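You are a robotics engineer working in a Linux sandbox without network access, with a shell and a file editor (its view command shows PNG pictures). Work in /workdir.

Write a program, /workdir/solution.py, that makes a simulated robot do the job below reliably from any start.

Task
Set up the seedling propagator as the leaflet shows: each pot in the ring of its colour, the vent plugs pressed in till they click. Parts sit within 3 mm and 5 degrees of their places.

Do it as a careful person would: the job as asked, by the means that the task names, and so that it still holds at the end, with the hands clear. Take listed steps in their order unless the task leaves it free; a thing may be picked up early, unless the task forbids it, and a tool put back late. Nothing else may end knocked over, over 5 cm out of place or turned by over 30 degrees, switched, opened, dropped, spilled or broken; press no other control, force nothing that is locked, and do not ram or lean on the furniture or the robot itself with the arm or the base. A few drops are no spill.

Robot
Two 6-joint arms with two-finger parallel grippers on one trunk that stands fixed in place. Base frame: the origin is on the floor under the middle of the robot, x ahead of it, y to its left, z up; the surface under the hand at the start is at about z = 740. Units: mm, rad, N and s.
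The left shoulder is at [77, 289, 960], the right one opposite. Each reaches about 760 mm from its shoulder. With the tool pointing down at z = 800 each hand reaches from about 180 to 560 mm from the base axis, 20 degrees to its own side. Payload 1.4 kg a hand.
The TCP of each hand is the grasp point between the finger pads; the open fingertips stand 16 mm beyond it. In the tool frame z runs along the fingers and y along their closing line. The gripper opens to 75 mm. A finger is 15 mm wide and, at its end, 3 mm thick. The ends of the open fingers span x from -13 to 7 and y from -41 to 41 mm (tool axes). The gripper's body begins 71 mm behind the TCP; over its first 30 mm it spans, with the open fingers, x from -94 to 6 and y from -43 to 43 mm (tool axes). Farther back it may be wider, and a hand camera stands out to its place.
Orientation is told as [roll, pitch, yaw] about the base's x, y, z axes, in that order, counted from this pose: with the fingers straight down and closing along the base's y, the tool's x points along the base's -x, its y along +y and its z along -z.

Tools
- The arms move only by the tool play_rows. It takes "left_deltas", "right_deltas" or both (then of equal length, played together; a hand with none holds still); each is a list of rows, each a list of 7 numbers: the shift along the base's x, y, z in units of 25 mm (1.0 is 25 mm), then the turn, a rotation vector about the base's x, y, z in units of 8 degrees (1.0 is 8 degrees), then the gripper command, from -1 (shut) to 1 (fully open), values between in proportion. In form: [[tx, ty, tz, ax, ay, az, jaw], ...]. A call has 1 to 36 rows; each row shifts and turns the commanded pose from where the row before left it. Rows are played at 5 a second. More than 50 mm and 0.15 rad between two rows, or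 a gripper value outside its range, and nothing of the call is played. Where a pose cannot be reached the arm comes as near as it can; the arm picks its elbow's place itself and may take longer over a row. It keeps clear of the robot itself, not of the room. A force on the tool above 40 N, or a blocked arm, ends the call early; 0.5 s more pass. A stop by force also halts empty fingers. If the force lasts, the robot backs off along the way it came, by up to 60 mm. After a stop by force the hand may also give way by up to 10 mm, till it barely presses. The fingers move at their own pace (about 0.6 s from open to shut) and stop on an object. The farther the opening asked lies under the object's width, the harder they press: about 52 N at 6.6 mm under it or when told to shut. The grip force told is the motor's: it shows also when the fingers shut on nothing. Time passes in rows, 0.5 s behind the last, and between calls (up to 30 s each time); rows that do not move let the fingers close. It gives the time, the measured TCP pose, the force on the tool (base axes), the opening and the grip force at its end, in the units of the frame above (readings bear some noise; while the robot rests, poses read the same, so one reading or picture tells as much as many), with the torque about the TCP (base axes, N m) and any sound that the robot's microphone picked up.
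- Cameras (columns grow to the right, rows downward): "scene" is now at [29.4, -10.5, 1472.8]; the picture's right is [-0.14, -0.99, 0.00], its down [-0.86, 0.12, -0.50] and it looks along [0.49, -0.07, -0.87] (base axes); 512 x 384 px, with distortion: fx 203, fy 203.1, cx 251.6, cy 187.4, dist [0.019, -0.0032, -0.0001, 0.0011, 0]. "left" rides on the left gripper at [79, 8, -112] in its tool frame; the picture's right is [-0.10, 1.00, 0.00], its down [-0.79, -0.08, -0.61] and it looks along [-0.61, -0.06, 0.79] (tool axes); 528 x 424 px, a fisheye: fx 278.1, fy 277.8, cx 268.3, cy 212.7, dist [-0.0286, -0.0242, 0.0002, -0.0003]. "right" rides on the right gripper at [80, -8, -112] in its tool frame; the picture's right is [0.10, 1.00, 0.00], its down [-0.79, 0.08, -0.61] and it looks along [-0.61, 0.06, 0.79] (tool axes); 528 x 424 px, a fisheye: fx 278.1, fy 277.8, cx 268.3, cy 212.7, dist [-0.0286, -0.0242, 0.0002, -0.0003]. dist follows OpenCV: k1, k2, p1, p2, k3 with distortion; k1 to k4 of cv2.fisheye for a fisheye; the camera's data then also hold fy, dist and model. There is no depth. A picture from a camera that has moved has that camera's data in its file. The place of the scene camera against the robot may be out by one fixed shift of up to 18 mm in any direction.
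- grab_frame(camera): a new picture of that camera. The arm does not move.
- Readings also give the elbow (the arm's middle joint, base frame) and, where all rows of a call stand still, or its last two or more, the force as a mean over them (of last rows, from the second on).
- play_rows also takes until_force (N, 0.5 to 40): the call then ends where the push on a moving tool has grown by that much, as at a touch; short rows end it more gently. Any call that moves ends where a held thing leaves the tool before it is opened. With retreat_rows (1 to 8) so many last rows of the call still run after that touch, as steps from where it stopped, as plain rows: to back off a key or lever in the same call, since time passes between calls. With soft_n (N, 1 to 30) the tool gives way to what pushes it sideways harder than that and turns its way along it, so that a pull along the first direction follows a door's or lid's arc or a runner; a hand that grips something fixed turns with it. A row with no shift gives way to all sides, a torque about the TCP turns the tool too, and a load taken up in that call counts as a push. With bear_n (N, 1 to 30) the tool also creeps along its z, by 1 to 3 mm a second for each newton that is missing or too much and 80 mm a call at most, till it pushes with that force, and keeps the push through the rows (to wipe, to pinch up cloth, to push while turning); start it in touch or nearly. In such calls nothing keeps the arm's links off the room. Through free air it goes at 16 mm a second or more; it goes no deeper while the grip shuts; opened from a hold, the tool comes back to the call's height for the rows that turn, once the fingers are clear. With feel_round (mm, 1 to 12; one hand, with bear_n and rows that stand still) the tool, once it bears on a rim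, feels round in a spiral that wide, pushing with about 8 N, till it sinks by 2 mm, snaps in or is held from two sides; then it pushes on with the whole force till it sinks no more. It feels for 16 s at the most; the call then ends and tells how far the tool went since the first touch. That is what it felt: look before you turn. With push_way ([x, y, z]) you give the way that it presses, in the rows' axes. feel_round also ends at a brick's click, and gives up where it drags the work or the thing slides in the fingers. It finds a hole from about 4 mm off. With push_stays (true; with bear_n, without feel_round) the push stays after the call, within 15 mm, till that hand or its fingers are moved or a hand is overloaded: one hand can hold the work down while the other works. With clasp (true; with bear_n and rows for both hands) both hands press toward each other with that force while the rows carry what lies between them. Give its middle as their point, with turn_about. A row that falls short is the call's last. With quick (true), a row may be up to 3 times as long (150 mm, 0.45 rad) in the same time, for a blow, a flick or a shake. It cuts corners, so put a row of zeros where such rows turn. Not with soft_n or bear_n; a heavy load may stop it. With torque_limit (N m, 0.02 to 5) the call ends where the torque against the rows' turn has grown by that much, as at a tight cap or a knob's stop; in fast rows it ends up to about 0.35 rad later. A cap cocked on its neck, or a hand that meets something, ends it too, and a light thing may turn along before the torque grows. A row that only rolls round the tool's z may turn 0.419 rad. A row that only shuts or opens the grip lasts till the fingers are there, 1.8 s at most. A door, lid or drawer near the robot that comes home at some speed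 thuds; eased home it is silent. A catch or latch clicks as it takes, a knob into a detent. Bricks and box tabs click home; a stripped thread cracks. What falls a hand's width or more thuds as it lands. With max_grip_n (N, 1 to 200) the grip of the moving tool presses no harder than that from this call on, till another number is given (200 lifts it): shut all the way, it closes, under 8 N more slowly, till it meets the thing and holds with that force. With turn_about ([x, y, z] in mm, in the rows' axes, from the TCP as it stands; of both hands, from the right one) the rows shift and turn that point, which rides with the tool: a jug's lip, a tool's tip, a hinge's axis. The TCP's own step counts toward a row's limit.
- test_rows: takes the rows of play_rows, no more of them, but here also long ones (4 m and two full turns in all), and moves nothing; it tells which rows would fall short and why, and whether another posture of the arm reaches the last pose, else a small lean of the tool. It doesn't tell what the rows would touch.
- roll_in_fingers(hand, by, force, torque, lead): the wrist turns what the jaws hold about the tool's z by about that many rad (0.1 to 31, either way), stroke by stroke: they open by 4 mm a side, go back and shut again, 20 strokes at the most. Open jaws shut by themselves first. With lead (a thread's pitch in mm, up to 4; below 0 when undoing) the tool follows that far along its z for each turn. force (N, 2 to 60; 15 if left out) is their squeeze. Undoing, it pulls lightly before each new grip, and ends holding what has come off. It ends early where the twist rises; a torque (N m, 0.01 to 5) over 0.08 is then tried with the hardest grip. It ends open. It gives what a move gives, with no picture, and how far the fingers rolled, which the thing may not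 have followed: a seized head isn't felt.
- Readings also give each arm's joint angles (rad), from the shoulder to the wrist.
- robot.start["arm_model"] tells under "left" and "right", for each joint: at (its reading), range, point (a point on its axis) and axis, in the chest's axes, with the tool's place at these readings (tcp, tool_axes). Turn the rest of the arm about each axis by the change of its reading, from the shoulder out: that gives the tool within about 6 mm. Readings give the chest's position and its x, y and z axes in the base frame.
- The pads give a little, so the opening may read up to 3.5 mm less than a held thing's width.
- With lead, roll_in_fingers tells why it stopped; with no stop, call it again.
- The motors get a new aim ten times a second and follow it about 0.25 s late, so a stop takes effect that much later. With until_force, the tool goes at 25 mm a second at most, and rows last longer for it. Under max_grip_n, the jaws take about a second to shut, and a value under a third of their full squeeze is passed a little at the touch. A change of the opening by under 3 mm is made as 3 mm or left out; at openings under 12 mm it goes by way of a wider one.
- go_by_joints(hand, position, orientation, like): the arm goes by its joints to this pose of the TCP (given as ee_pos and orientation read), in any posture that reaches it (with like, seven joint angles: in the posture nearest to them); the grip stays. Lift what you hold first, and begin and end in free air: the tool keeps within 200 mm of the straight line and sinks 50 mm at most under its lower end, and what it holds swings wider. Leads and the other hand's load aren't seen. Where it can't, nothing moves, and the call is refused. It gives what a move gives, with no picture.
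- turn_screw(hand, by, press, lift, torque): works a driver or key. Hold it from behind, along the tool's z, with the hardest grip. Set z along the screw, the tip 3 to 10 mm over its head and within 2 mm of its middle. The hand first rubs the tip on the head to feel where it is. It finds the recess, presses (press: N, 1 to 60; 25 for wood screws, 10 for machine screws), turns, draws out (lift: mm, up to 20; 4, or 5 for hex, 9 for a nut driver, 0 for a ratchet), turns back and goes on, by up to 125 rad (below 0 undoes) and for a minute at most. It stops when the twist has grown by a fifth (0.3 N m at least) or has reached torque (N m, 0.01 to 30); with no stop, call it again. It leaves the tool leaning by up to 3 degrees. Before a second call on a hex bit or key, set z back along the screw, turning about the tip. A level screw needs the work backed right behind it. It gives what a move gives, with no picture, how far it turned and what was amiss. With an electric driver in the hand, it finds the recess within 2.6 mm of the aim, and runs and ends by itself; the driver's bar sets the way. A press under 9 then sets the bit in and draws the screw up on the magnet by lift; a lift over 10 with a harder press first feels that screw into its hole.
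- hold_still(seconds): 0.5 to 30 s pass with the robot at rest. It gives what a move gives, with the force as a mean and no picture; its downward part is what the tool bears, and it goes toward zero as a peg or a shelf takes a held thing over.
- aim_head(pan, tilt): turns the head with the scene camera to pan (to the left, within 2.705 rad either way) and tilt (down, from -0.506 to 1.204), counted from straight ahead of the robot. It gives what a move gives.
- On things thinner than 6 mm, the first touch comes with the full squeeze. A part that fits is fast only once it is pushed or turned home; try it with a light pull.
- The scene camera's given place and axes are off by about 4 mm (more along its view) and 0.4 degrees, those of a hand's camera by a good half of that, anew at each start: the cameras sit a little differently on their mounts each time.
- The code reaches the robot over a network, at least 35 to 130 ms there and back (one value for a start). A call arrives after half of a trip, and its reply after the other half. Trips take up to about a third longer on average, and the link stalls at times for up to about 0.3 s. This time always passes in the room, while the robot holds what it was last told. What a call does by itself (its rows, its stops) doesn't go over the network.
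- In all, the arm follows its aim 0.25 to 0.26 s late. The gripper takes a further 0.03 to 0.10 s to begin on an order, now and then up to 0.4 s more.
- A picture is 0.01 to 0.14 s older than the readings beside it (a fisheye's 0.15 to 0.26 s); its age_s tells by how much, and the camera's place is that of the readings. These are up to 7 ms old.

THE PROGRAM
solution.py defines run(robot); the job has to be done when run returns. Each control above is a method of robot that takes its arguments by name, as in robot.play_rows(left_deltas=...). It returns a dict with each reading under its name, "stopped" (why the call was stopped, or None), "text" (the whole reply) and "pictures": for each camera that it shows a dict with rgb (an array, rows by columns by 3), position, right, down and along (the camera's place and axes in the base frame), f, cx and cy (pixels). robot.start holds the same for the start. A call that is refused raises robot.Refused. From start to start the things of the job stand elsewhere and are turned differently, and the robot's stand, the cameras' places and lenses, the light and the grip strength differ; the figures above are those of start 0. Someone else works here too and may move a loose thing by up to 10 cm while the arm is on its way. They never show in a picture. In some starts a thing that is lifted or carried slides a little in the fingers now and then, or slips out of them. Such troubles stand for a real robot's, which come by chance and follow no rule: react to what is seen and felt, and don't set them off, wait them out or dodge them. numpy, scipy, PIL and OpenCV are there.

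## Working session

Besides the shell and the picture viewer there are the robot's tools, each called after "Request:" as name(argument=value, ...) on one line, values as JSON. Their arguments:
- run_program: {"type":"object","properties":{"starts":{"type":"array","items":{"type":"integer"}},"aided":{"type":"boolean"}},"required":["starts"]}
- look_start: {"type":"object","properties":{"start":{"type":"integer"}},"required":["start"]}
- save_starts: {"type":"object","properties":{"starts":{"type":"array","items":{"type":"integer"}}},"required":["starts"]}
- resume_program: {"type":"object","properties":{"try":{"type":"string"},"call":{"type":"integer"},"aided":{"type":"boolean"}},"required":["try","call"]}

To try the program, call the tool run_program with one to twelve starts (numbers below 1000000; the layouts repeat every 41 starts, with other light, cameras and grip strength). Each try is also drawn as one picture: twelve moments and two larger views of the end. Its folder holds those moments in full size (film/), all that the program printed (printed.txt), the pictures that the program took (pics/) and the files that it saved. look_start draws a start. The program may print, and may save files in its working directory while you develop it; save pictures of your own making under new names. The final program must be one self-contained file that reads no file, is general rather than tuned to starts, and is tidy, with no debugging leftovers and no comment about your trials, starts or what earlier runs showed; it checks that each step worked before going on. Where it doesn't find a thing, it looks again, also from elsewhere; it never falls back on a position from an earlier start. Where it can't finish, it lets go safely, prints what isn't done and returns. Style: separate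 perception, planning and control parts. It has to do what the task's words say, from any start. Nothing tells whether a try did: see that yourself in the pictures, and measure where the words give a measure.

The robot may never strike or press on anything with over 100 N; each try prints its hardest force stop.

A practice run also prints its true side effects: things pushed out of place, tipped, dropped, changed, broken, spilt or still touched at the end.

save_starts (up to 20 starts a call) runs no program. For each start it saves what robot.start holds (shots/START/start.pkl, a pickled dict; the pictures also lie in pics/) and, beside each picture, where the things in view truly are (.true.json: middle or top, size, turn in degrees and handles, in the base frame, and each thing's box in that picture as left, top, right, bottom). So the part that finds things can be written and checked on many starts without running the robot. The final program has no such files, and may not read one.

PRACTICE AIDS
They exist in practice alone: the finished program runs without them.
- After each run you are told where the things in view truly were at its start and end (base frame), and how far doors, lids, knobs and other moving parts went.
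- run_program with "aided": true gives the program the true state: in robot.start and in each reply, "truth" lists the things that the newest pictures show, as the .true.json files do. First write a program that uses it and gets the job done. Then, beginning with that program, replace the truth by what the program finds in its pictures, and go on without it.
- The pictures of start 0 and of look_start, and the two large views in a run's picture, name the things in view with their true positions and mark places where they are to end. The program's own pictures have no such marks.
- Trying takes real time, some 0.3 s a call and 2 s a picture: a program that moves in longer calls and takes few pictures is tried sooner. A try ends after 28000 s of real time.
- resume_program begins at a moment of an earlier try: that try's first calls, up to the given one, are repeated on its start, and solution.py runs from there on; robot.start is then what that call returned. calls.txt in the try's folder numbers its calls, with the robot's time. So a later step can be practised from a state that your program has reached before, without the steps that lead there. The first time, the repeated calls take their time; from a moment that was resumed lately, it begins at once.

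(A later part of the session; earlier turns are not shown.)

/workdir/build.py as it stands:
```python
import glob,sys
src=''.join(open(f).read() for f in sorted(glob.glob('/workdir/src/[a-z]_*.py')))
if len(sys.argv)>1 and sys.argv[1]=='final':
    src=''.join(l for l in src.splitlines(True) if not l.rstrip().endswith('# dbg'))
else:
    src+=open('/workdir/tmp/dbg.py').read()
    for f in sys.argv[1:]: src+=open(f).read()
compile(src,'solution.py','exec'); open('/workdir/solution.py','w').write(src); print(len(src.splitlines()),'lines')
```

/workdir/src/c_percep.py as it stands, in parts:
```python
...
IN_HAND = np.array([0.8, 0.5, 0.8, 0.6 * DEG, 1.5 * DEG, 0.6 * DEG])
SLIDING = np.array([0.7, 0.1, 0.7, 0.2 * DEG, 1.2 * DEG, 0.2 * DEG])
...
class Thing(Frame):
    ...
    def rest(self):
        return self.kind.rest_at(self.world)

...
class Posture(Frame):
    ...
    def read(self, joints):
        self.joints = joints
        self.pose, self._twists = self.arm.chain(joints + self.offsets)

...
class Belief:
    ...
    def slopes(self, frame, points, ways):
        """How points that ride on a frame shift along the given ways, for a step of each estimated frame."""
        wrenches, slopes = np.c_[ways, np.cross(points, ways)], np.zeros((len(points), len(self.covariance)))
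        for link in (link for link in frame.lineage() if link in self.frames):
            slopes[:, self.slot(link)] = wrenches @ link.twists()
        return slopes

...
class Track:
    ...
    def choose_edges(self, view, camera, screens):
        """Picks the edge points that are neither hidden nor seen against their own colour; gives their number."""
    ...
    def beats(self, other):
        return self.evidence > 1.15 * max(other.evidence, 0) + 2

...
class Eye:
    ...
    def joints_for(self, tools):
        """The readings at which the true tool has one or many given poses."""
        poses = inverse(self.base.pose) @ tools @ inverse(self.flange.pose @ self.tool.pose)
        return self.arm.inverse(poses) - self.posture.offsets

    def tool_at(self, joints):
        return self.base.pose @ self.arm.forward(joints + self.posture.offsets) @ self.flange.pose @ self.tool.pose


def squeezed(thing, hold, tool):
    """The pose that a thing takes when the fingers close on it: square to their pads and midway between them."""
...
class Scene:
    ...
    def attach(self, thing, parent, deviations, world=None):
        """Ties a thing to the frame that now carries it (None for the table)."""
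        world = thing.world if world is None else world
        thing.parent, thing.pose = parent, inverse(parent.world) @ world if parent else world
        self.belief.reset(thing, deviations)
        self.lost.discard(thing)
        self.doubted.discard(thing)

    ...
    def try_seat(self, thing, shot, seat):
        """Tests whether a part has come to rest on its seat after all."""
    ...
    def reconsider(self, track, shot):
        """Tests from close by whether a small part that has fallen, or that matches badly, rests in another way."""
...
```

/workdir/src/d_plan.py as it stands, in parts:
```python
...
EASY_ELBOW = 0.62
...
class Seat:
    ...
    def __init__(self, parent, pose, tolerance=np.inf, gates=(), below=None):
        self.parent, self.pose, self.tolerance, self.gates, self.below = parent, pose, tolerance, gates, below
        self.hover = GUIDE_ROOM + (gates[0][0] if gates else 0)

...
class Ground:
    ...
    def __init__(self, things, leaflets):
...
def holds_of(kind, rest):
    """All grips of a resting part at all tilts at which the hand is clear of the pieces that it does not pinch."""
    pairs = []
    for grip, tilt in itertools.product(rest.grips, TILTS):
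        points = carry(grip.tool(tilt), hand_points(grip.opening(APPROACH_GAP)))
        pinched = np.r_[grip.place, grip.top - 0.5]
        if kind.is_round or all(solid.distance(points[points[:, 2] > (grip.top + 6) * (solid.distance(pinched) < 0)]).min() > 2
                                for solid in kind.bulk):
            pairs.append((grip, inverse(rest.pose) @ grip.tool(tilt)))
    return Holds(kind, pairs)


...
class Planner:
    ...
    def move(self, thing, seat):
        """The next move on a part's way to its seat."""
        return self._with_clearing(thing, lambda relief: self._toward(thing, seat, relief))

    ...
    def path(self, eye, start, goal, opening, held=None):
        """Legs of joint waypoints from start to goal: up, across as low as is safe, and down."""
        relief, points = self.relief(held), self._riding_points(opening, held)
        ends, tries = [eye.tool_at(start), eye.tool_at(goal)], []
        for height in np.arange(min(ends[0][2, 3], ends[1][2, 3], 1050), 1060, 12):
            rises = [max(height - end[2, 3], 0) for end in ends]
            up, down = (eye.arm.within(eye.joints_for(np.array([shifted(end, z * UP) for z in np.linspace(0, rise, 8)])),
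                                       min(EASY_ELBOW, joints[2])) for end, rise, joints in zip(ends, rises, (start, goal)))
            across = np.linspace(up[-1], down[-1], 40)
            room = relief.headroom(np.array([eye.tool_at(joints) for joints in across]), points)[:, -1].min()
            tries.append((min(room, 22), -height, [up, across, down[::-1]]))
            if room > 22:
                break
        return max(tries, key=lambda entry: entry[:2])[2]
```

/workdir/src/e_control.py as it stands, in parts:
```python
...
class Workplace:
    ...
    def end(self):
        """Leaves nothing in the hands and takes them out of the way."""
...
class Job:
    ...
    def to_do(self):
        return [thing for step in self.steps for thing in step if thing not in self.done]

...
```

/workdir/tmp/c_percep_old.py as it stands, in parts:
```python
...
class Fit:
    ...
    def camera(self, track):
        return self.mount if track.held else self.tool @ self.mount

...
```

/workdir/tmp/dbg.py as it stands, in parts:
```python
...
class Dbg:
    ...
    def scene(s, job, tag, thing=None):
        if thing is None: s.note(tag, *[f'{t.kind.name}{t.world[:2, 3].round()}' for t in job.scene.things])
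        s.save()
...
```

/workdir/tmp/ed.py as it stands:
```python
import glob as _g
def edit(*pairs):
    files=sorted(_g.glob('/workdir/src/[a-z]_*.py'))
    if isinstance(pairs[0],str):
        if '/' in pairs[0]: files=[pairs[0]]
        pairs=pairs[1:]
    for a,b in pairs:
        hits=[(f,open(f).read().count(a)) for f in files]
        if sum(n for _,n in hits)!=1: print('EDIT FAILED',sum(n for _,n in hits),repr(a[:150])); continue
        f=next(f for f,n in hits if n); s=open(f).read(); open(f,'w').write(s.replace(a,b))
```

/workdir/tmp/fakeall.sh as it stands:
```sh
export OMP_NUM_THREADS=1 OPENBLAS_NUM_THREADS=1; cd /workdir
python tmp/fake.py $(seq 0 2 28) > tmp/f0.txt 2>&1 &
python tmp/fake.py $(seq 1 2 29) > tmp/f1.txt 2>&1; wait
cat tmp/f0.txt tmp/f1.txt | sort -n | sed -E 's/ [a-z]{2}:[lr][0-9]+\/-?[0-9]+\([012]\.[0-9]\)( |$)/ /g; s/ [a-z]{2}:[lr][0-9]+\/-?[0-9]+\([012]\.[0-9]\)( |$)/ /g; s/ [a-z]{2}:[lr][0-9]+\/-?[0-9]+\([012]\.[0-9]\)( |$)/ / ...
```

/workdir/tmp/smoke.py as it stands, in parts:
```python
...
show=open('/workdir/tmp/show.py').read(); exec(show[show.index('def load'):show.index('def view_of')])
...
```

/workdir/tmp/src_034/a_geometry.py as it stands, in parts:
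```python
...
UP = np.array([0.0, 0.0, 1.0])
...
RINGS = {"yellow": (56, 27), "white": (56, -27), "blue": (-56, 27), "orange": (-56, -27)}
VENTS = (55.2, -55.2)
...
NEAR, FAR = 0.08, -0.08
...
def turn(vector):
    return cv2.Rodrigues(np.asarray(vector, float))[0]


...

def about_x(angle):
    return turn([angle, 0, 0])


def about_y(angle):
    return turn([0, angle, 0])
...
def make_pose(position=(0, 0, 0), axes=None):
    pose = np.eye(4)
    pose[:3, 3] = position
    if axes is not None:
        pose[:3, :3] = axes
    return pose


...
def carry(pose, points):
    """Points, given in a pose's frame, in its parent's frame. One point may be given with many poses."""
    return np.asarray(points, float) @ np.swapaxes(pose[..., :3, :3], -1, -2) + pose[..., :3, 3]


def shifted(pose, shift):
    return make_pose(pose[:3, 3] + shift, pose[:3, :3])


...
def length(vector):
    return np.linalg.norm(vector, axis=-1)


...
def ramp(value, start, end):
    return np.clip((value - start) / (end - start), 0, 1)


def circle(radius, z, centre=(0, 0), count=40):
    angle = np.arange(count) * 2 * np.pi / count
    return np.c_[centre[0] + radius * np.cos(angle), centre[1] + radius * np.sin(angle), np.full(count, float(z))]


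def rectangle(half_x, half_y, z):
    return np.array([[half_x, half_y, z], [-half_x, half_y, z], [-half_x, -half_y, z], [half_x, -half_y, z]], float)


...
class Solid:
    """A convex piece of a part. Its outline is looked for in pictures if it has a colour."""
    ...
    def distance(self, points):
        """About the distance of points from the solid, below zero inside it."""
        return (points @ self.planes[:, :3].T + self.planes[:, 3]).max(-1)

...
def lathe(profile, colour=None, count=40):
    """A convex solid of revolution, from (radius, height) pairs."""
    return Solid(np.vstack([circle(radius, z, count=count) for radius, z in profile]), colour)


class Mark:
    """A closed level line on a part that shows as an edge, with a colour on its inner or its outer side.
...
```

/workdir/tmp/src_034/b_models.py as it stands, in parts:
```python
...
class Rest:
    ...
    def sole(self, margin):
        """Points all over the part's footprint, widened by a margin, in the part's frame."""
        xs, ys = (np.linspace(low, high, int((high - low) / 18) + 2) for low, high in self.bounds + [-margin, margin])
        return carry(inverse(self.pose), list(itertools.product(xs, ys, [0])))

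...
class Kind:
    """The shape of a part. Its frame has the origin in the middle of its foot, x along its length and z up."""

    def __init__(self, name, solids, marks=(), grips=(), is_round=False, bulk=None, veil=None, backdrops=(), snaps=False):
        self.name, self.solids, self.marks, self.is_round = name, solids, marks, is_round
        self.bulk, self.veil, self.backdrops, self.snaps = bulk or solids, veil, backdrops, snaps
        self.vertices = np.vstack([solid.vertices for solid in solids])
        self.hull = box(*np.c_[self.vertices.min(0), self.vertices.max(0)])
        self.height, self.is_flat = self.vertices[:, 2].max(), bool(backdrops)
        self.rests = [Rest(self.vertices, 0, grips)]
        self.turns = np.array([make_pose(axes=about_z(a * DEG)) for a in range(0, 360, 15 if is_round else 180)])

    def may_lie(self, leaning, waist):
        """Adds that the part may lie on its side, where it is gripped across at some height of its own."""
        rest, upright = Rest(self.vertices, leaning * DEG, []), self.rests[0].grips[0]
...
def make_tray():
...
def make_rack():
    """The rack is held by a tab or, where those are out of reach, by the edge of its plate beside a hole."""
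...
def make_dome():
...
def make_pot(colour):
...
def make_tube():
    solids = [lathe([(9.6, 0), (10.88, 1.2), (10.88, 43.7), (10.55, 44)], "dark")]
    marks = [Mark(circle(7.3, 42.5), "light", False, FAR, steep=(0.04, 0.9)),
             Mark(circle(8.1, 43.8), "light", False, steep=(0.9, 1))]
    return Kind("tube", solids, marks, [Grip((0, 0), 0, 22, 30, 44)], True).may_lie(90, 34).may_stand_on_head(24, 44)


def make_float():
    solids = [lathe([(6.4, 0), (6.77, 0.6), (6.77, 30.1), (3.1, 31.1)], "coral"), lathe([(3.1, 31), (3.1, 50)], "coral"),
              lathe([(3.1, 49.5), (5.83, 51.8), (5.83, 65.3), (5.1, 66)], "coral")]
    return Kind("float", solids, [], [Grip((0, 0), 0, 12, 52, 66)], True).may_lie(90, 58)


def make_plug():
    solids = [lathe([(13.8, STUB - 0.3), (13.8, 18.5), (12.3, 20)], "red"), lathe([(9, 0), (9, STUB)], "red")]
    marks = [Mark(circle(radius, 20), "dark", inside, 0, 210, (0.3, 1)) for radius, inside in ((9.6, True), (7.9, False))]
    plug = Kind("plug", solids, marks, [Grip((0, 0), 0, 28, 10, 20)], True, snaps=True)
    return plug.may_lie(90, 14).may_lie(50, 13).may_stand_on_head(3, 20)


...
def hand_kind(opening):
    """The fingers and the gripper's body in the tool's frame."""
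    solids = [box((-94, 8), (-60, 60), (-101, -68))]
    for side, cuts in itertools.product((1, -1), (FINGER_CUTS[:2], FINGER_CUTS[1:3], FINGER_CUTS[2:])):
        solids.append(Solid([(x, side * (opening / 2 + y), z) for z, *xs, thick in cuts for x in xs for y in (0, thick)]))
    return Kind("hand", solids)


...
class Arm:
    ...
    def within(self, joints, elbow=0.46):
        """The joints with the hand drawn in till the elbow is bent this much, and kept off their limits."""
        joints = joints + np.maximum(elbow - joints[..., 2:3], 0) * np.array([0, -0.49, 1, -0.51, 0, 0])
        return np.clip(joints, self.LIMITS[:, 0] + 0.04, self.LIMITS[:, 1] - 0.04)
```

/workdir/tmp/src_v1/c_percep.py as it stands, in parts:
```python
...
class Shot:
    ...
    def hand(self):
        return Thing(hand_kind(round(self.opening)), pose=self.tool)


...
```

```bash
cd /workdir && awk 'length>120 && !/# dbg$/ {print FILENAME":"FNR": "$0}' src/*.py | sed 's/^src\///' | cut -c1-170; python - <<'EOF'
import re,ast,collections
src=''.join(l for f in sorted(__import__('glob').glob('/workdir/src/*.py')) for l in open(f) if not l.rstrip().endswith('# dbg'))
t=ast.parse(src); defs=set()
for n in ast.walk(t):
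    if isinstance(n,(ast.FunctionDef,ast.ClassDef)): defs.add(n.name)
    if isinstance(n,ast.Name) and isinstance(n.ctx,ast.Store): defs.add(n.id)
    if isinstance(n,ast.Attribute) and isinstance(n.ctx,ast.Store): defs.add(n.attr)
    if isinstance(n,ast.arg): defs.add(n.arg)
loads=collections.Counter([n.id for n in ast.walk(t) if isinstance(n,ast.Name) and isinstance(n.ctx,ast.Load)]+[n.attr for n in ast.walk(t) if isinstance(n,ast.Attribute) and isinstance(n.ctx,ast.Load)])
print('unused',[d for d in defs if not loads[d]])
for f in ast.walk(t):
    if isinstance(f,ast.FunctionDef):
        used={n.id for n in ast.walk(f) if isinstance(n,ast.Name) and isinstance(n.ctx,ast.Load)}
        st={n.id for n in ast.walk(f) if isinstance(n,ast.Name) and isinstance(n.ctx,ast.Store)}|{a.arg for a in f.args.args}
        u=st-used-{'_','self'}
        if u: print(f.name,u)
EOF
```

```text
b_models.py:47:     def __init__(self, name, solids, marks=(), grips=(), is_round=False, bulk=None, veil=None, backdrops=(), snaps=False):
b_models.py:140:     marks = [Mark(rectangle(95.1, 59.6, 10.5), "light", True, FAR), Mark(rectangle(93.8, 59.1, 10.5), "light", False, NEAR)]
b_models.py:166:     solids = [lathe([(6.4, 0), (6.77, 0.6), (6.77, 30.1), (3.1, 31.1)], "coral"), lathe([(3.1, 31), (3.1, 50)], "coral"),
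b_models.py:173:     marks = [Mark(circle(radius, 20), "dark", inside, 0, 210, (0.3, 1)) for radius, inside in ((9.6, True), (7.9, False))]
b_models.py:211:         solids.append(Solid([(x, side * (opening / 2 + y), z) for z, *xs, thick in cuts for x in xs for y in (0, thick)]))
b_models.py:233:     LIMITS = np.array([[-2.583, 3.019], [-1.536, 2.059], [0.42, 3.054], [-1.536, 1.536], [0.035, 3.107], [-2.059, 2.059]])
b_models.py:269:         ahead, aside = cos * flange[..., 0, :] + sin * flange[..., 1, :], cos * flange[..., 1, :] - sin * flange[..., 0, :]
c_percep.py:315:                 tracks = [track for track in tracks if track.choose_edges(self.view, self.camera.world, self.screens) >= 10]
c_percep.py:375:         return across[0], self.belief.slopes(track.thing, points, slope) - self.belief.slopes(self.camera, points, slope)
c_percep.py:522:         return [Thing(kind, pose=tool @ pose) for kind, pose in [(hand_kind(round(self.opening)), np.eye(4)), *self.load]]
c_percep.py:609:         better = best.beats(track) and best.match > (0.7 if is_round else 0.55) and best.count > max(40, 0.7 * track.count)
c_percep.py:659:         sightings = [(quality - 0.2 * any(other is kind and length(place - pose[:2, 3]) < 25 for other, place in self.refuted),
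d_plan.py:119:         poses = np.array([make_pose(place, axes) for place in places for axes in turns])[::5 if rest.lies else 1] @ rest.pose
d_plan.py:139:         if kind.is_round or all(solid.distance(points[points[:, 2] > (grip.top + 6) * (solid.distance(pinched) < 0)]).min() > 2
d_plan.py:158:         cost = 2.5 * ramp(margin, 0.4, 0.05) ** 2 + 0.15 * (joints[..., 4] - np.pi / 2) ** 2 + 0.04 * joints[..., 5] ** 2
d_plan.py:192:     """A plan to carry a part to a seat: by which arm and grip, and with which poses of the tool at its start and end."""
d_plan.py:291:         loose = [other for other in self.scene.things if other.kind.is_round and not other.parent and other is not thing]
d_plan.py:296:         needed = np.vstack([carry(bare.start, points), carry(bare.end, points), carry(bare.seat.world, thing.rest.sole(8))])
d_plan.py:416:             up, down = (eye.arm.within(eye.joints_for(np.array([shifted(end, z * UP) for z in np.linspace(0, rise, 8)])),
d_plan.py:417:                                        min(EASY_ELBOW, joints[2])) for end, rise, joints in zip(ends, rises, (start, goal)))
e_control.py:133:             needs = [length(steps[:, :3]) / 28, length(steps[:, 3:]) / 0.085, np.abs(np.diff(leg, axis=0)).max(1) / 0.05]
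e_control.py:297:         """Makes sure that the picture shows a thing where it was seen last or, if it is hidden, what it is joined to."""
e_control.py:323:             if scene.reconsider(track, hand.shot) or track.convincing or near_seat and scene.try_seat(thing, hand.shot, seat):
e_control.py:363:         self.scene.attach(thing, hand.eye.tool, IN_HAND + 6 * move.skew * SLIDING, squeezed(thing, move.hold, hand.tool))
e_control.py:389:         """Looks at the held part and its seat from the height at which both show well, then goes most of the way down."""
e_control.py:496:         tray, rack, dome, tube, gauge = (Thing(make()) for make in (make_tray, make_rack, make_dome, make_tube, make_float))
e_control.py:539:         """The parts that a picture has missed, but for those under the dome and those that were often missed wrongly."""
e_control.py:586:         things = [thing for thing in next(step for step in self.steps if self.to_do[0] in step) if thing not in self.done]
unused ['_', 'about_x', 'score']
edges {'spacing'}
guesses {'score'}
```

```bash
cd /workdir && export OMP_NUM_THREADS=1 OPENBLAS_NUM_THREADS=1 && grep -ln "about_x" tmp/*.py; cat > tmp/e.py <<'EOF'
exec(open('tmp/ed.py').read())
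edit(
('''def about_x(angle):
    return turn([angle, 0, 0])


''',''),
('''    def __init__(self, name, solids, marks=(), grips=(), is_round=False, bulk=None, veil=None, backdrops=(), snaps=False):
''','''    def __init__(self, name, solids, marks=(), grips=(), is_round=False, *, bulk=None, veil=None, backdrops=(),
                 snaps=False):
'''),
('''    """The shape of a part. Its frame has the origin in the middle of its foot, x along its length and z up."""
''','''    """The shape of a part. Its frame has the origin in the middle of its foot, x along its length and z up.

    The bulk is what the hand keeps clear of, the veil a clear shell that dims what lies behind it, and the backdrops
    are coloured faces against which another part of that colour does not show.
    """
'''),
('''    marks = [Mark(rectangle(95.1, 59.6, 10.5), "light", True, FAR), Mark(rectangle(93.8, 59.1, 10.5), "light", False, NEAR)]
''','''    marks = [Mark(rectangle(95.1, 59.6, 10.5), "light", True, FAR),
             Mark(rectangle(93.8, 59.1, 10.5), "light", False, NEAR)]
'''),
('''    solids = [lathe([(6.4, 0), (6.77, 0.6), (6.77, 30.1), (3.1, 31.1)], "coral"), lathe([(3.1, 31), (3.1, 50)], "coral"),
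''','''    solids = [lathe([(6.4, 0), (6.77, 0.6), (6.77, 30.1), (3.1, 31.1)], "coral"),
              lathe([(3.1, 31), (3.1, 50)], "coral"),
'''),
('''    marks = [Mark(circle(radius, 20), "dark", inside, 0, 210, (0.3, 1)) for radius, inside in ((9.6, True), (7.9, False))]
''','''    marks = [Mark(circle(radius, 20), "dark", inside, within=210, steep=(0.3, 1))
             for radius, inside in ((9.6, True), (7.9, False))]
'''),
('''        solids.append(Solid([(x, side * (opening / 2 + y), z) for z, *xs, thick in cuts for x in xs for y in (0, thick)]))
''','''        corners = [(x, side * (opening / 2 + y), z) for z, *xs, thick in cuts for x in xs for y in (0, thick)]
        solids.append(Solid(corners))
'''),
('''    LIMITS = np.array([[-2.583, 3.019], [-1.536, 2.059], [0.42, 3.054], [-1.536, 1.536], [0.035, 3.107], [-2.059, 2.059]])
''','''    LIMITS = np.array([[-2.583, -1.536, 0.42, -1.536, 0.035, -2.059], [3.019, 2.059, 3.054, 1.536, 3.107, 2.059]]).T
'''),
('''        ahead, aside = cos * flange[..., 0, :] + sin * flange[..., 1, :], cos * flange[..., 1, :] - sin * flange[..., 0, :]
''','''        ahead = cos * flange[..., 0, :] + sin * flange[..., 1, :]
        aside = cos * flange[..., 1, :] - sin * flange[..., 0, :]
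'''),
('''                tracks = [track for track in tracks if track.choose_edges(self.view, self.camera.world, self.screens) >= 10]
''','''                camera = self.camera.world
                tracks = [track for track in tracks if track.choose_edges(self.view, camera, self.screens) >= 10]
'''),
('''        return across[0], self.belief.slopes(track.thing, points, slope) - self.belief.slopes(self.camera, points, slope)
''','''        of_thing, of_camera = (self.belief.slopes(frame, points, slope) for frame in (track.thing, self.camera))
        return across[0], of_thing - of_camera
'''),
('''        return [Thing(kind, pose=tool @ pose) for kind, pose in [(hand_kind(round(self.opening)), np.eye(4)), *self.load]]
''','''        hand = Thing(hand_kind(round(self.opening)), pose=tool)
        return [hand, *(Thing(kind, pose=tool @ pose) for kind, pose in self.load)]
'''),
('''        better = best.beats(track) and best.match > (0.7 if is_round else 0.55) and best.count > max(40, 0.7 * track.count)
''','''        better = best.beats(track) and best.match > (0.7 if is_round else 0.55)
        better &= best.count > max(40, 0.7 * track.count)
'''),
('''        sightings = [(quality - 0.2 * any(other is kind and length(place - pose[:2, 3]) < 25 for other, place in self.refuted),
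                      pose) for quality, pose in sightings]
''','''        refuted = [place for other, place in self.refuted if other is kind]
        sightings = [(quality - 0.2 * any(length(place - pose[:2, 3]) < 25 for place in refuted), pose)
                     for quality, pose in sightings]
'''),
('''        poses = np.array([make_pose(place, axes) for place in places for axes in turns])[::5 if rest.lies else 1] @ rest.pose
''','''        poses = np.array([make_pose(place, axes) for place in places for axes in turns])
        poses = poses[::5 if rest.lies else 1] @ rest.pose
'''),
('''        pinched = np.r_[grip.place, grip.top - 0.5]
        if kind.is_round or all(solid.distance(points[points[:, 2] > (grip.top + 6) * (solid.distance(pinched) < 0)]).min() > 2
                                for solid in kind.bulk):
''','''        pinched, above = np.r_[grip.place, grip.top - 0.5], points[points[:, 2] > grip.top + 6]
        gaps = (solid.distance(above if solid.distance(pinched) < 0 else points).min() for solid in kind.bulk)
        if kind.is_round or min(gaps) > 2:
'''),
('''        cost = 2.5 * ramp(margin, 0.4, 0.05) ** 2 + 0.15 * (joints[..., 4] - np.pi / 2) ** 2 + 0.04 * joints[..., 5] ** 2
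        cost += (1.0 if fine else 0.3) * ((slant - 45) / 21) ** 2 * (1 + ramp(slant, 60, 85))
        cost += 8 * ramp(margin, 0.14, 0.02) + 3 * ramp(ahead, 25, -10) + 6 * fine * ramp(slant, 22, 12)
''','''        cost = 2.5 * ramp(margin, 0.4, 0.05) ** 2 + 8 * ramp(margin, 0.14, 0.02)
        cost += 0.15 * (joints[..., 4] - np.pi / 2) ** 2 + 0.04 * joints[..., 5] ** 2
        cost += (1.0 if fine else 0.3) * ((slant - 45) / 21) ** 2 * (1 + ramp(slant, 60, 85))
        cost += 3 * ramp(ahead, 25, -10) + 6 * fine * ramp(slant, 22, 12)
'''),
('''by which arm and grip, and with which poses of the tool at its start and end."""''','''by which arm and grip, and with which tool poses at its start and end."""'''),
('''        loose = [other for other in self.scene.things if other.kind.is_round and not other.parent and other is not thing]
''','''        loose = [one for one in self.scene.things if one.kind.is_round and not one.parent and one is not thing]
'''),
('''        needed = np.vstack([carry(bare.start, points), carry(bare.end, points), carry(bare.seat.world, thing.rest.sole(8))])
''','''        footprint = carry(bare.seat.world, thing.rest.sole(8))
        needed = np.vstack([carry(bare.start, points), carry(bare.end, points), footprint])
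'''),
('''        ends, tries = [eye.tool_at(start), eye.tool_at(goal)], []
        for height in np.arange(min(ends[0][2, 3], ends[1][2, 3], 1050), 1060, 12):
            rises = [max(height - end[2, 3], 0) for end in ends]
            up, down = (eye.arm.within(eye.joints_for(np.array([shifted(end, z * UP) for z in np.linspace(0, rise, 8)])),
                                       min(EASY_ELBOW, joints[2])) for end, rise, joints in zip(ends, rises, (start, goal)))
''','''        lowest, tries = min(eye.tool_at(start)[2, 3], eye.tool_at(goal)[2, 3], 1050), []

        def climb(joints, height):
            tool = eye.tool_at(joints)
            tools = np.array([shifted(tool, z * UP) for z in np.linspace(0, max(height - tool[2, 3], 0), 8)])
            return eye.arm.within(eye.joints_for(tools), min(EASY_ELBOW, joints[2]))

        for height in np.arange(lowest, 1060, 12):
            up, down = climb(start, height), climb(goal, height)
'''),
('''            needs = [length(steps[:, :3]) / 28, length(steps[:, 3:]) / 0.085, np.abs(np.diff(leg, axis=0)).max(1) / 0.05]
''','''            swings = np.abs(np.diff(leg, axis=0)).max(1)
            needs = [length(steps[:, :3]) / 28, length(steps[:, 3:]) / 0.085, swings / 0.05]
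'''),
('''"""Makes sure that the picture shows a thing where it was seen last or, if it is hidden, what it is joined to."""''','''"""Makes sure that a picture shows a thing where it was last seen or, if hidden, what it is joined to."""'''),
('''            if scene.reconsider(track, hand.shot) or track.convincing or near_seat and scene.try_seat(thing, hand.shot, seat):
                return True
''','''            if scene.reconsider(track, hand.shot) or track.convincing:
                return True
            if near_seat and scene.try_seat(thing, hand.shot, seat):
                return True
'''),
('''        self.scene.attach(thing, hand.eye.tool, IN_HAND + 6 * move.skew * SLIDING, squeezed(thing, move.hold, hand.tool))
''','''        pose = squeezed(thing, move.hold, hand.tool)
        self.scene.attach(thing, hand.eye.tool, IN_HAND + 6 * move.skew * SLIDING, pose)
'''),
('''"""Looks at the held part and its seat from the height at which both show well, then goes most of the way down."""''','''"""Looks at the held part and its seat from where both show well, then goes most of the way down."""'''),
('''        tray, rack, dome, tube, gauge = (Thing(make()) for make in (make_tray, make_rack, make_dome, make_tube, make_float))
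        pots, plugs = {colour: Thing(make_pot(colour)) for colour in RINGS}, [Thing(kind) for kind in [make_plug()] * 2]
''','''        tray, rack, dome, tube, gauge = map(Thing, (make_tray(), make_rack(), make_dome(), make_tube(), make_float()))
        pots = {colour: Thing(make_pot(colour)) for colour in RINGS}
        plugs = [Thing(kind) for kind in [make_plug()] * len(VENTS)]
'''),
('''"""The parts that a picture has missed, but for those under the dome and those that were often missed wrongly."""''','''"""The parts that a picture has missed, but for those under the dome and those often missed wrongly."""'''),
('''        things = [thing for thing in next(step for step in self.steps if self.to_do[0] in step) if thing not in self.done]
''','''        step = next(step for step in self.steps if self.to_do[0] in step)
        things = [thing for thing in step if thing not in self.done]
'''),
)
EOF
python tmp/e.py; awk 'length>120 && !/# dbg$/ {print FILENAME":"FNR": "$0}' src/*.py | cut -c1-170; cp tmp/f0.txt tmp/f0_prev.txt; cp tmp/f1.txt tmp/f1_prev.txt; python build.py; python tmp/smoke.py 028_start6 30 2 | tail -2; bash tmp/fakeall.sh | grep -c sim;  grep -h "Stopped\|Trying" tmp/f0.txt tmp/f1.txt | cut -c1-200; for k in 0 1; do diff <(sed 's/cpu *[0-9]*//' tmp/f$k.txt) <(sed 's/cpu *[0-9]*//' tmp/f${k}_prev.txt) | wc -l; done
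```

```text
2296 lines
 132.4   #30 m2 rack 466/0.90 e[ 0.4 -4.4  0.6]y-0.4t0.1/0

30
0
0
```

```bash
cd /workdir && ls && ls src && wc -l src/*.py && ls runs | tail -12
```

```text
build.py
pics
runs
shots
solution.py
src
start0
tmp
a_geometry.py
b_models.py
c_percep.py
d_plan.py
e_control.py
   195 src/a_geometry.py
   298 src/b_models.py
   707 src/c_percep.py
   430 src/d_plan.py
   623 src/e_control.py
  2253 total
034_start95
034_start96
034_start97
034_start99
038_start129
038_start134
038_start136
038_start145
038_start148
038_start169
038_start181
038_start186
```

```bash
cd /workdir && cat build.py && cat tmp/sum.py && cat tmp/final.py && cat tmp/dbg.py
```

```text
import glob,sys
src=''.join(open(f).read() for f in sorted(glob.glob('/workdir/src/[a-z]_*.py')))
if len(sys.argv)>1 and sys.argv[1]=='final':
    src=''.join(l for l in src.splitlines(True) if not l.rstrip().endswith('# dbg'))
else:
    src+=open('/workdir/tmp/dbg.py').read()
    for f in sys.argv[1:]: src+=open(f).read()
compile(src,'solution.py','exec'); open('/workdir/solution.py','w').write(src); print(len(src.splitlines()),'lines')
# compact per-move summary of a run's dbg.txt
import sys,re,glob
for d in [x for a in sys.argv[1:] for x in sorted(glob.glob(f'/workdir/runs/{a}*' if '_' not in a else f'/workdir/runs/{a}'))]:
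    out=[]; 
    for l in open(d+'/dbg.txt'):
        w=l.split()
        if len(w)<2: continue
        t=w[0]
        if w[1]=='MOVE':
            m=re.search(r'MOVE (.*) (left|right) w (\d+) tilt (\S+) cost (\S+) from \[(.*?)\] to \[(.*?)\]',l); z=float(m[7].split()[2])
            out.append(f"\n  {float(t):4.0f} {m[1]} {m[2][0]}{m[3]}/{m[4]}({float(m[5]):.1f}){'>' if z<741 else ''}")
        elif w[1]=='down': out.append('d'+re.search(r'fault (\S+)',l)[1][:4])
        elif w[1]=='wiggled': out.append('w'+re.search(r'fault (\S+)',l)[1][:4])
        elif w[1] in('RESTART','AGAIN'): out.append(w[1])
        elif w[1]=='align': out.append('.')
        elif w[1]=='released': out.append('r'+w[-1][:4])
        elif w[1]=='pressed': out.append('P'+w[2]+('' if w[-1]=='True' else '!'))
        elif w[1]=='DONE': out.append('ok')
        elif w[1]=='SEARCH': out.append('S:'+w[2])
        elif w[1]=='relocated': out.append('reloc')
        elif w[1]=='refit' and w[-1]=='True': out.append('RF'+w[3])
        elif w[1]=='MISHAP': out.append('['+' '.join(w[2:])[:60]+']')
        elif w[1]=='survey' and out: out.append('SURVEY')
        elif w[1]=='END': out.append('END '+t)
        elif 'Traceback' in l: out.append('TRACEBACK')
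        elif w[1]=='TEXT' and 'stops so far' not in l and 'snap' not in l: out.append('T:'+l[13:90].strip())
    print(d.split('/')[-1],re.sub(r'\. (?=\.)','.',' '.join(out)))
# final offsets of the parts from their places: against the part that takes them / against the tray
import sys,glob,pickle,numpy as np
R={"yellow": (56, 27), "white": (56, -27), "blue": (-56, 27), "orange": (-56, -27)}
def rot(a): a=np.radians(a); return np.array([[np.cos(a),-np.sin(a)],[np.sin(a),np.cos(a)]])
for d in [x for a in sys.argv[1:] for x in sorted(glob.glob(f'/workdir/runs/{a}*'))]:
    L=pickle.load(open(d+'/log.pkl','rb')); T={}; P=[]
    for e in L:
        if e[0]=='shot':
            for t in e[6]: T[t['name']]=t
            p=[t for t in e[6] if 'plug' in t['name']]
            if len(p)==2: P=p
    if not T: continue
    c=lambda n:np.array(T[n]['centre'][:2]); tr,ra,do,tu,fl='green water tray','grey pot rack','clear dome','black gauge tube','orange float'
    ty=T[tr]['yaw']; near=lambda y:ty+180*round((y-ty)/180); n=np.linalg.norm
    o=[f"rack {n(c(ra)-c(tr)):.1f} dome {n(c(do)-c(tr)):.1f} tube {n(c(tu)-c(ra)):.1f}/{n(c(tu)-c(tr)):.1f} t{T[tu]['tilt']} float {n(c(fl)-c(tu)):.1f}/{n(c(fl)-c(tr)):.1f} t{T[fl]['tilt']}"]
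    for k,v in R.items():
        m=k+' seedling pot'; o.append(f"{k[0]} {n(c(m)-c(ra)-rot(T[ra]['yaw'])@v):.1f}/{n(c(m)-c(tr)-rot(near(T[ra]['yaw']))@v):.1f} t{T[m]['tilt']}")
    print(d.split('/')[-1],*o)


import pickle, time, traceback
np.set_printoptions(precision=1, suppress=True, linewidth=200)
NAMES = {'green water tray': 'tray', 'grey pot rack': 'rack', 'clear dome': 'dome', 'black gauge tube': 'tube', 'orange float': 'float', 'red vent plug': 'plug', **{c + ' seedling pot': c + ' pot' for c in RINGS}}
class Dbg:
    def __init__(s): s.log = []; s.truth = []; s.t = 0; s.n = 0; s.focus = None; s.out = open('dbg.txt', 'w'); s.moves = 0
    def fmt(s, a):
        if isinstance(a, np.ndarray) and a.shape == (6,): return str(a[:3].round(1)) + str((a[3:] / DEG).round(1))
        return str(round(a, 2) if isinstance(a, float) else a)
    def note(s, *a): print(f'{s.t:6.1f}', *map(s.fmt, a), file=s.out, flush=True)
    def played(s, hand, commands, r):
        s.t = r['time']; s.moves += 1
        s.log.append(('play', hand.side, np.array(commands), hand.joints, hand.middle.copy(), hand.force, hand.opening, s.t))
        if r['stopped']: s.note('STOPPED', r['stopped'], hand.force, hand.opening)
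        extra = [l for l in r['text'].splitlines() if l.strip() and not l.startswith(('time', 'left_', 'right_', 'chest', 'head pan', 'left joints allow', 'right joints allow'))]
        if extra: s.note('TEXT', str(extra)[:300])
    def shot(s, hand, r):
        s.truth = r.get('truth') or []; s.n += 1; s.pic = r['pictures'][hand.side]
        s.log.append(('shot', hand.side, s.n, hand.joints, hand.opening, {k: v for k, v in s.pic.items() if k != 'rgb'}, s.truth, s.t))
    def err(s, th):
        T = [t for t in s.truth if NAMES.get(t['name']) == th.kind.name]
        if not T: return ''
        c = carry(th.world, [0, 0, th.kind.height / 2]); t = min(T, key=lambda t: length(c - t['centre']))
        return f"e{(c - t['centre']).round(1)}" + ('' if th.kind.is_round else f"y{((heading(th.world) / DEG - t['yaw']) + 90) % 180 - 90:.1f}") + f"t{lean(th.world) / DEG:.1f}/{t['tilt']}"
    def tracks(s, job, hand, tracks):
        s.log.append(('fit', hand.side, s.n, hand.eye.camera.world, hand.tool, [(t.kind.name, t.world, k.count, k.match, k.fill, k.seen) for t, k in tracks.items()]))
        f = [t for t in (s.focus or []) if t in tracks]
        bad = [f'{t.kind.name}:{k.match:.2f}' for t, k in tracks.items() if t not in f and not k.good and k.in_view > 0.7]
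        s.note(f'  #{s.n} m{s.moves}', *[f'{t.kind.name} {tracks[t].count}/{tracks[t].match:.2f} {s.err(t)}' for t in f], *(['BAD'] + bad if bad else [])); s.moves = 0
    def scene(s, job, tag, thing=None):
        if thing is None: s.note(tag, *[f'{t.kind.name}{t.world[:2, 3].round()}' for t in job.scene.things])
        s.save()
    def move(s, thing, m):
        s.focus = [thing] + (m.seat.parent.lineage()[:1] if m.seat.parent else [])
        s.note('MOVE', thing.kind.name, m.eye.arm.side, 'w', m.grip.width, 'tilt', round(np.degrees(np.arcsin(-m.hold[2, 0]))), 'cost', float(m.cost), 'from', thing.world[:3, 3].round(), 'to', m.seat.world[:3, 3].round(), 'skew', round(m.skew / DEG), 'cpu', round(time.process_time()))
    def save(s): pickle.dump(s.log, open('log.pkl', 'wb'))
DBG = Dbg()
_run = run
def run(robot):
    try: _run(robot)
    except Exception: DBG.note(traceback.format_exc()); print(traceback.format_exc()[-600:])
    DBG.note('END cpu', round(time.process_time()), 'pics', DBG.n); DBG.save()
```

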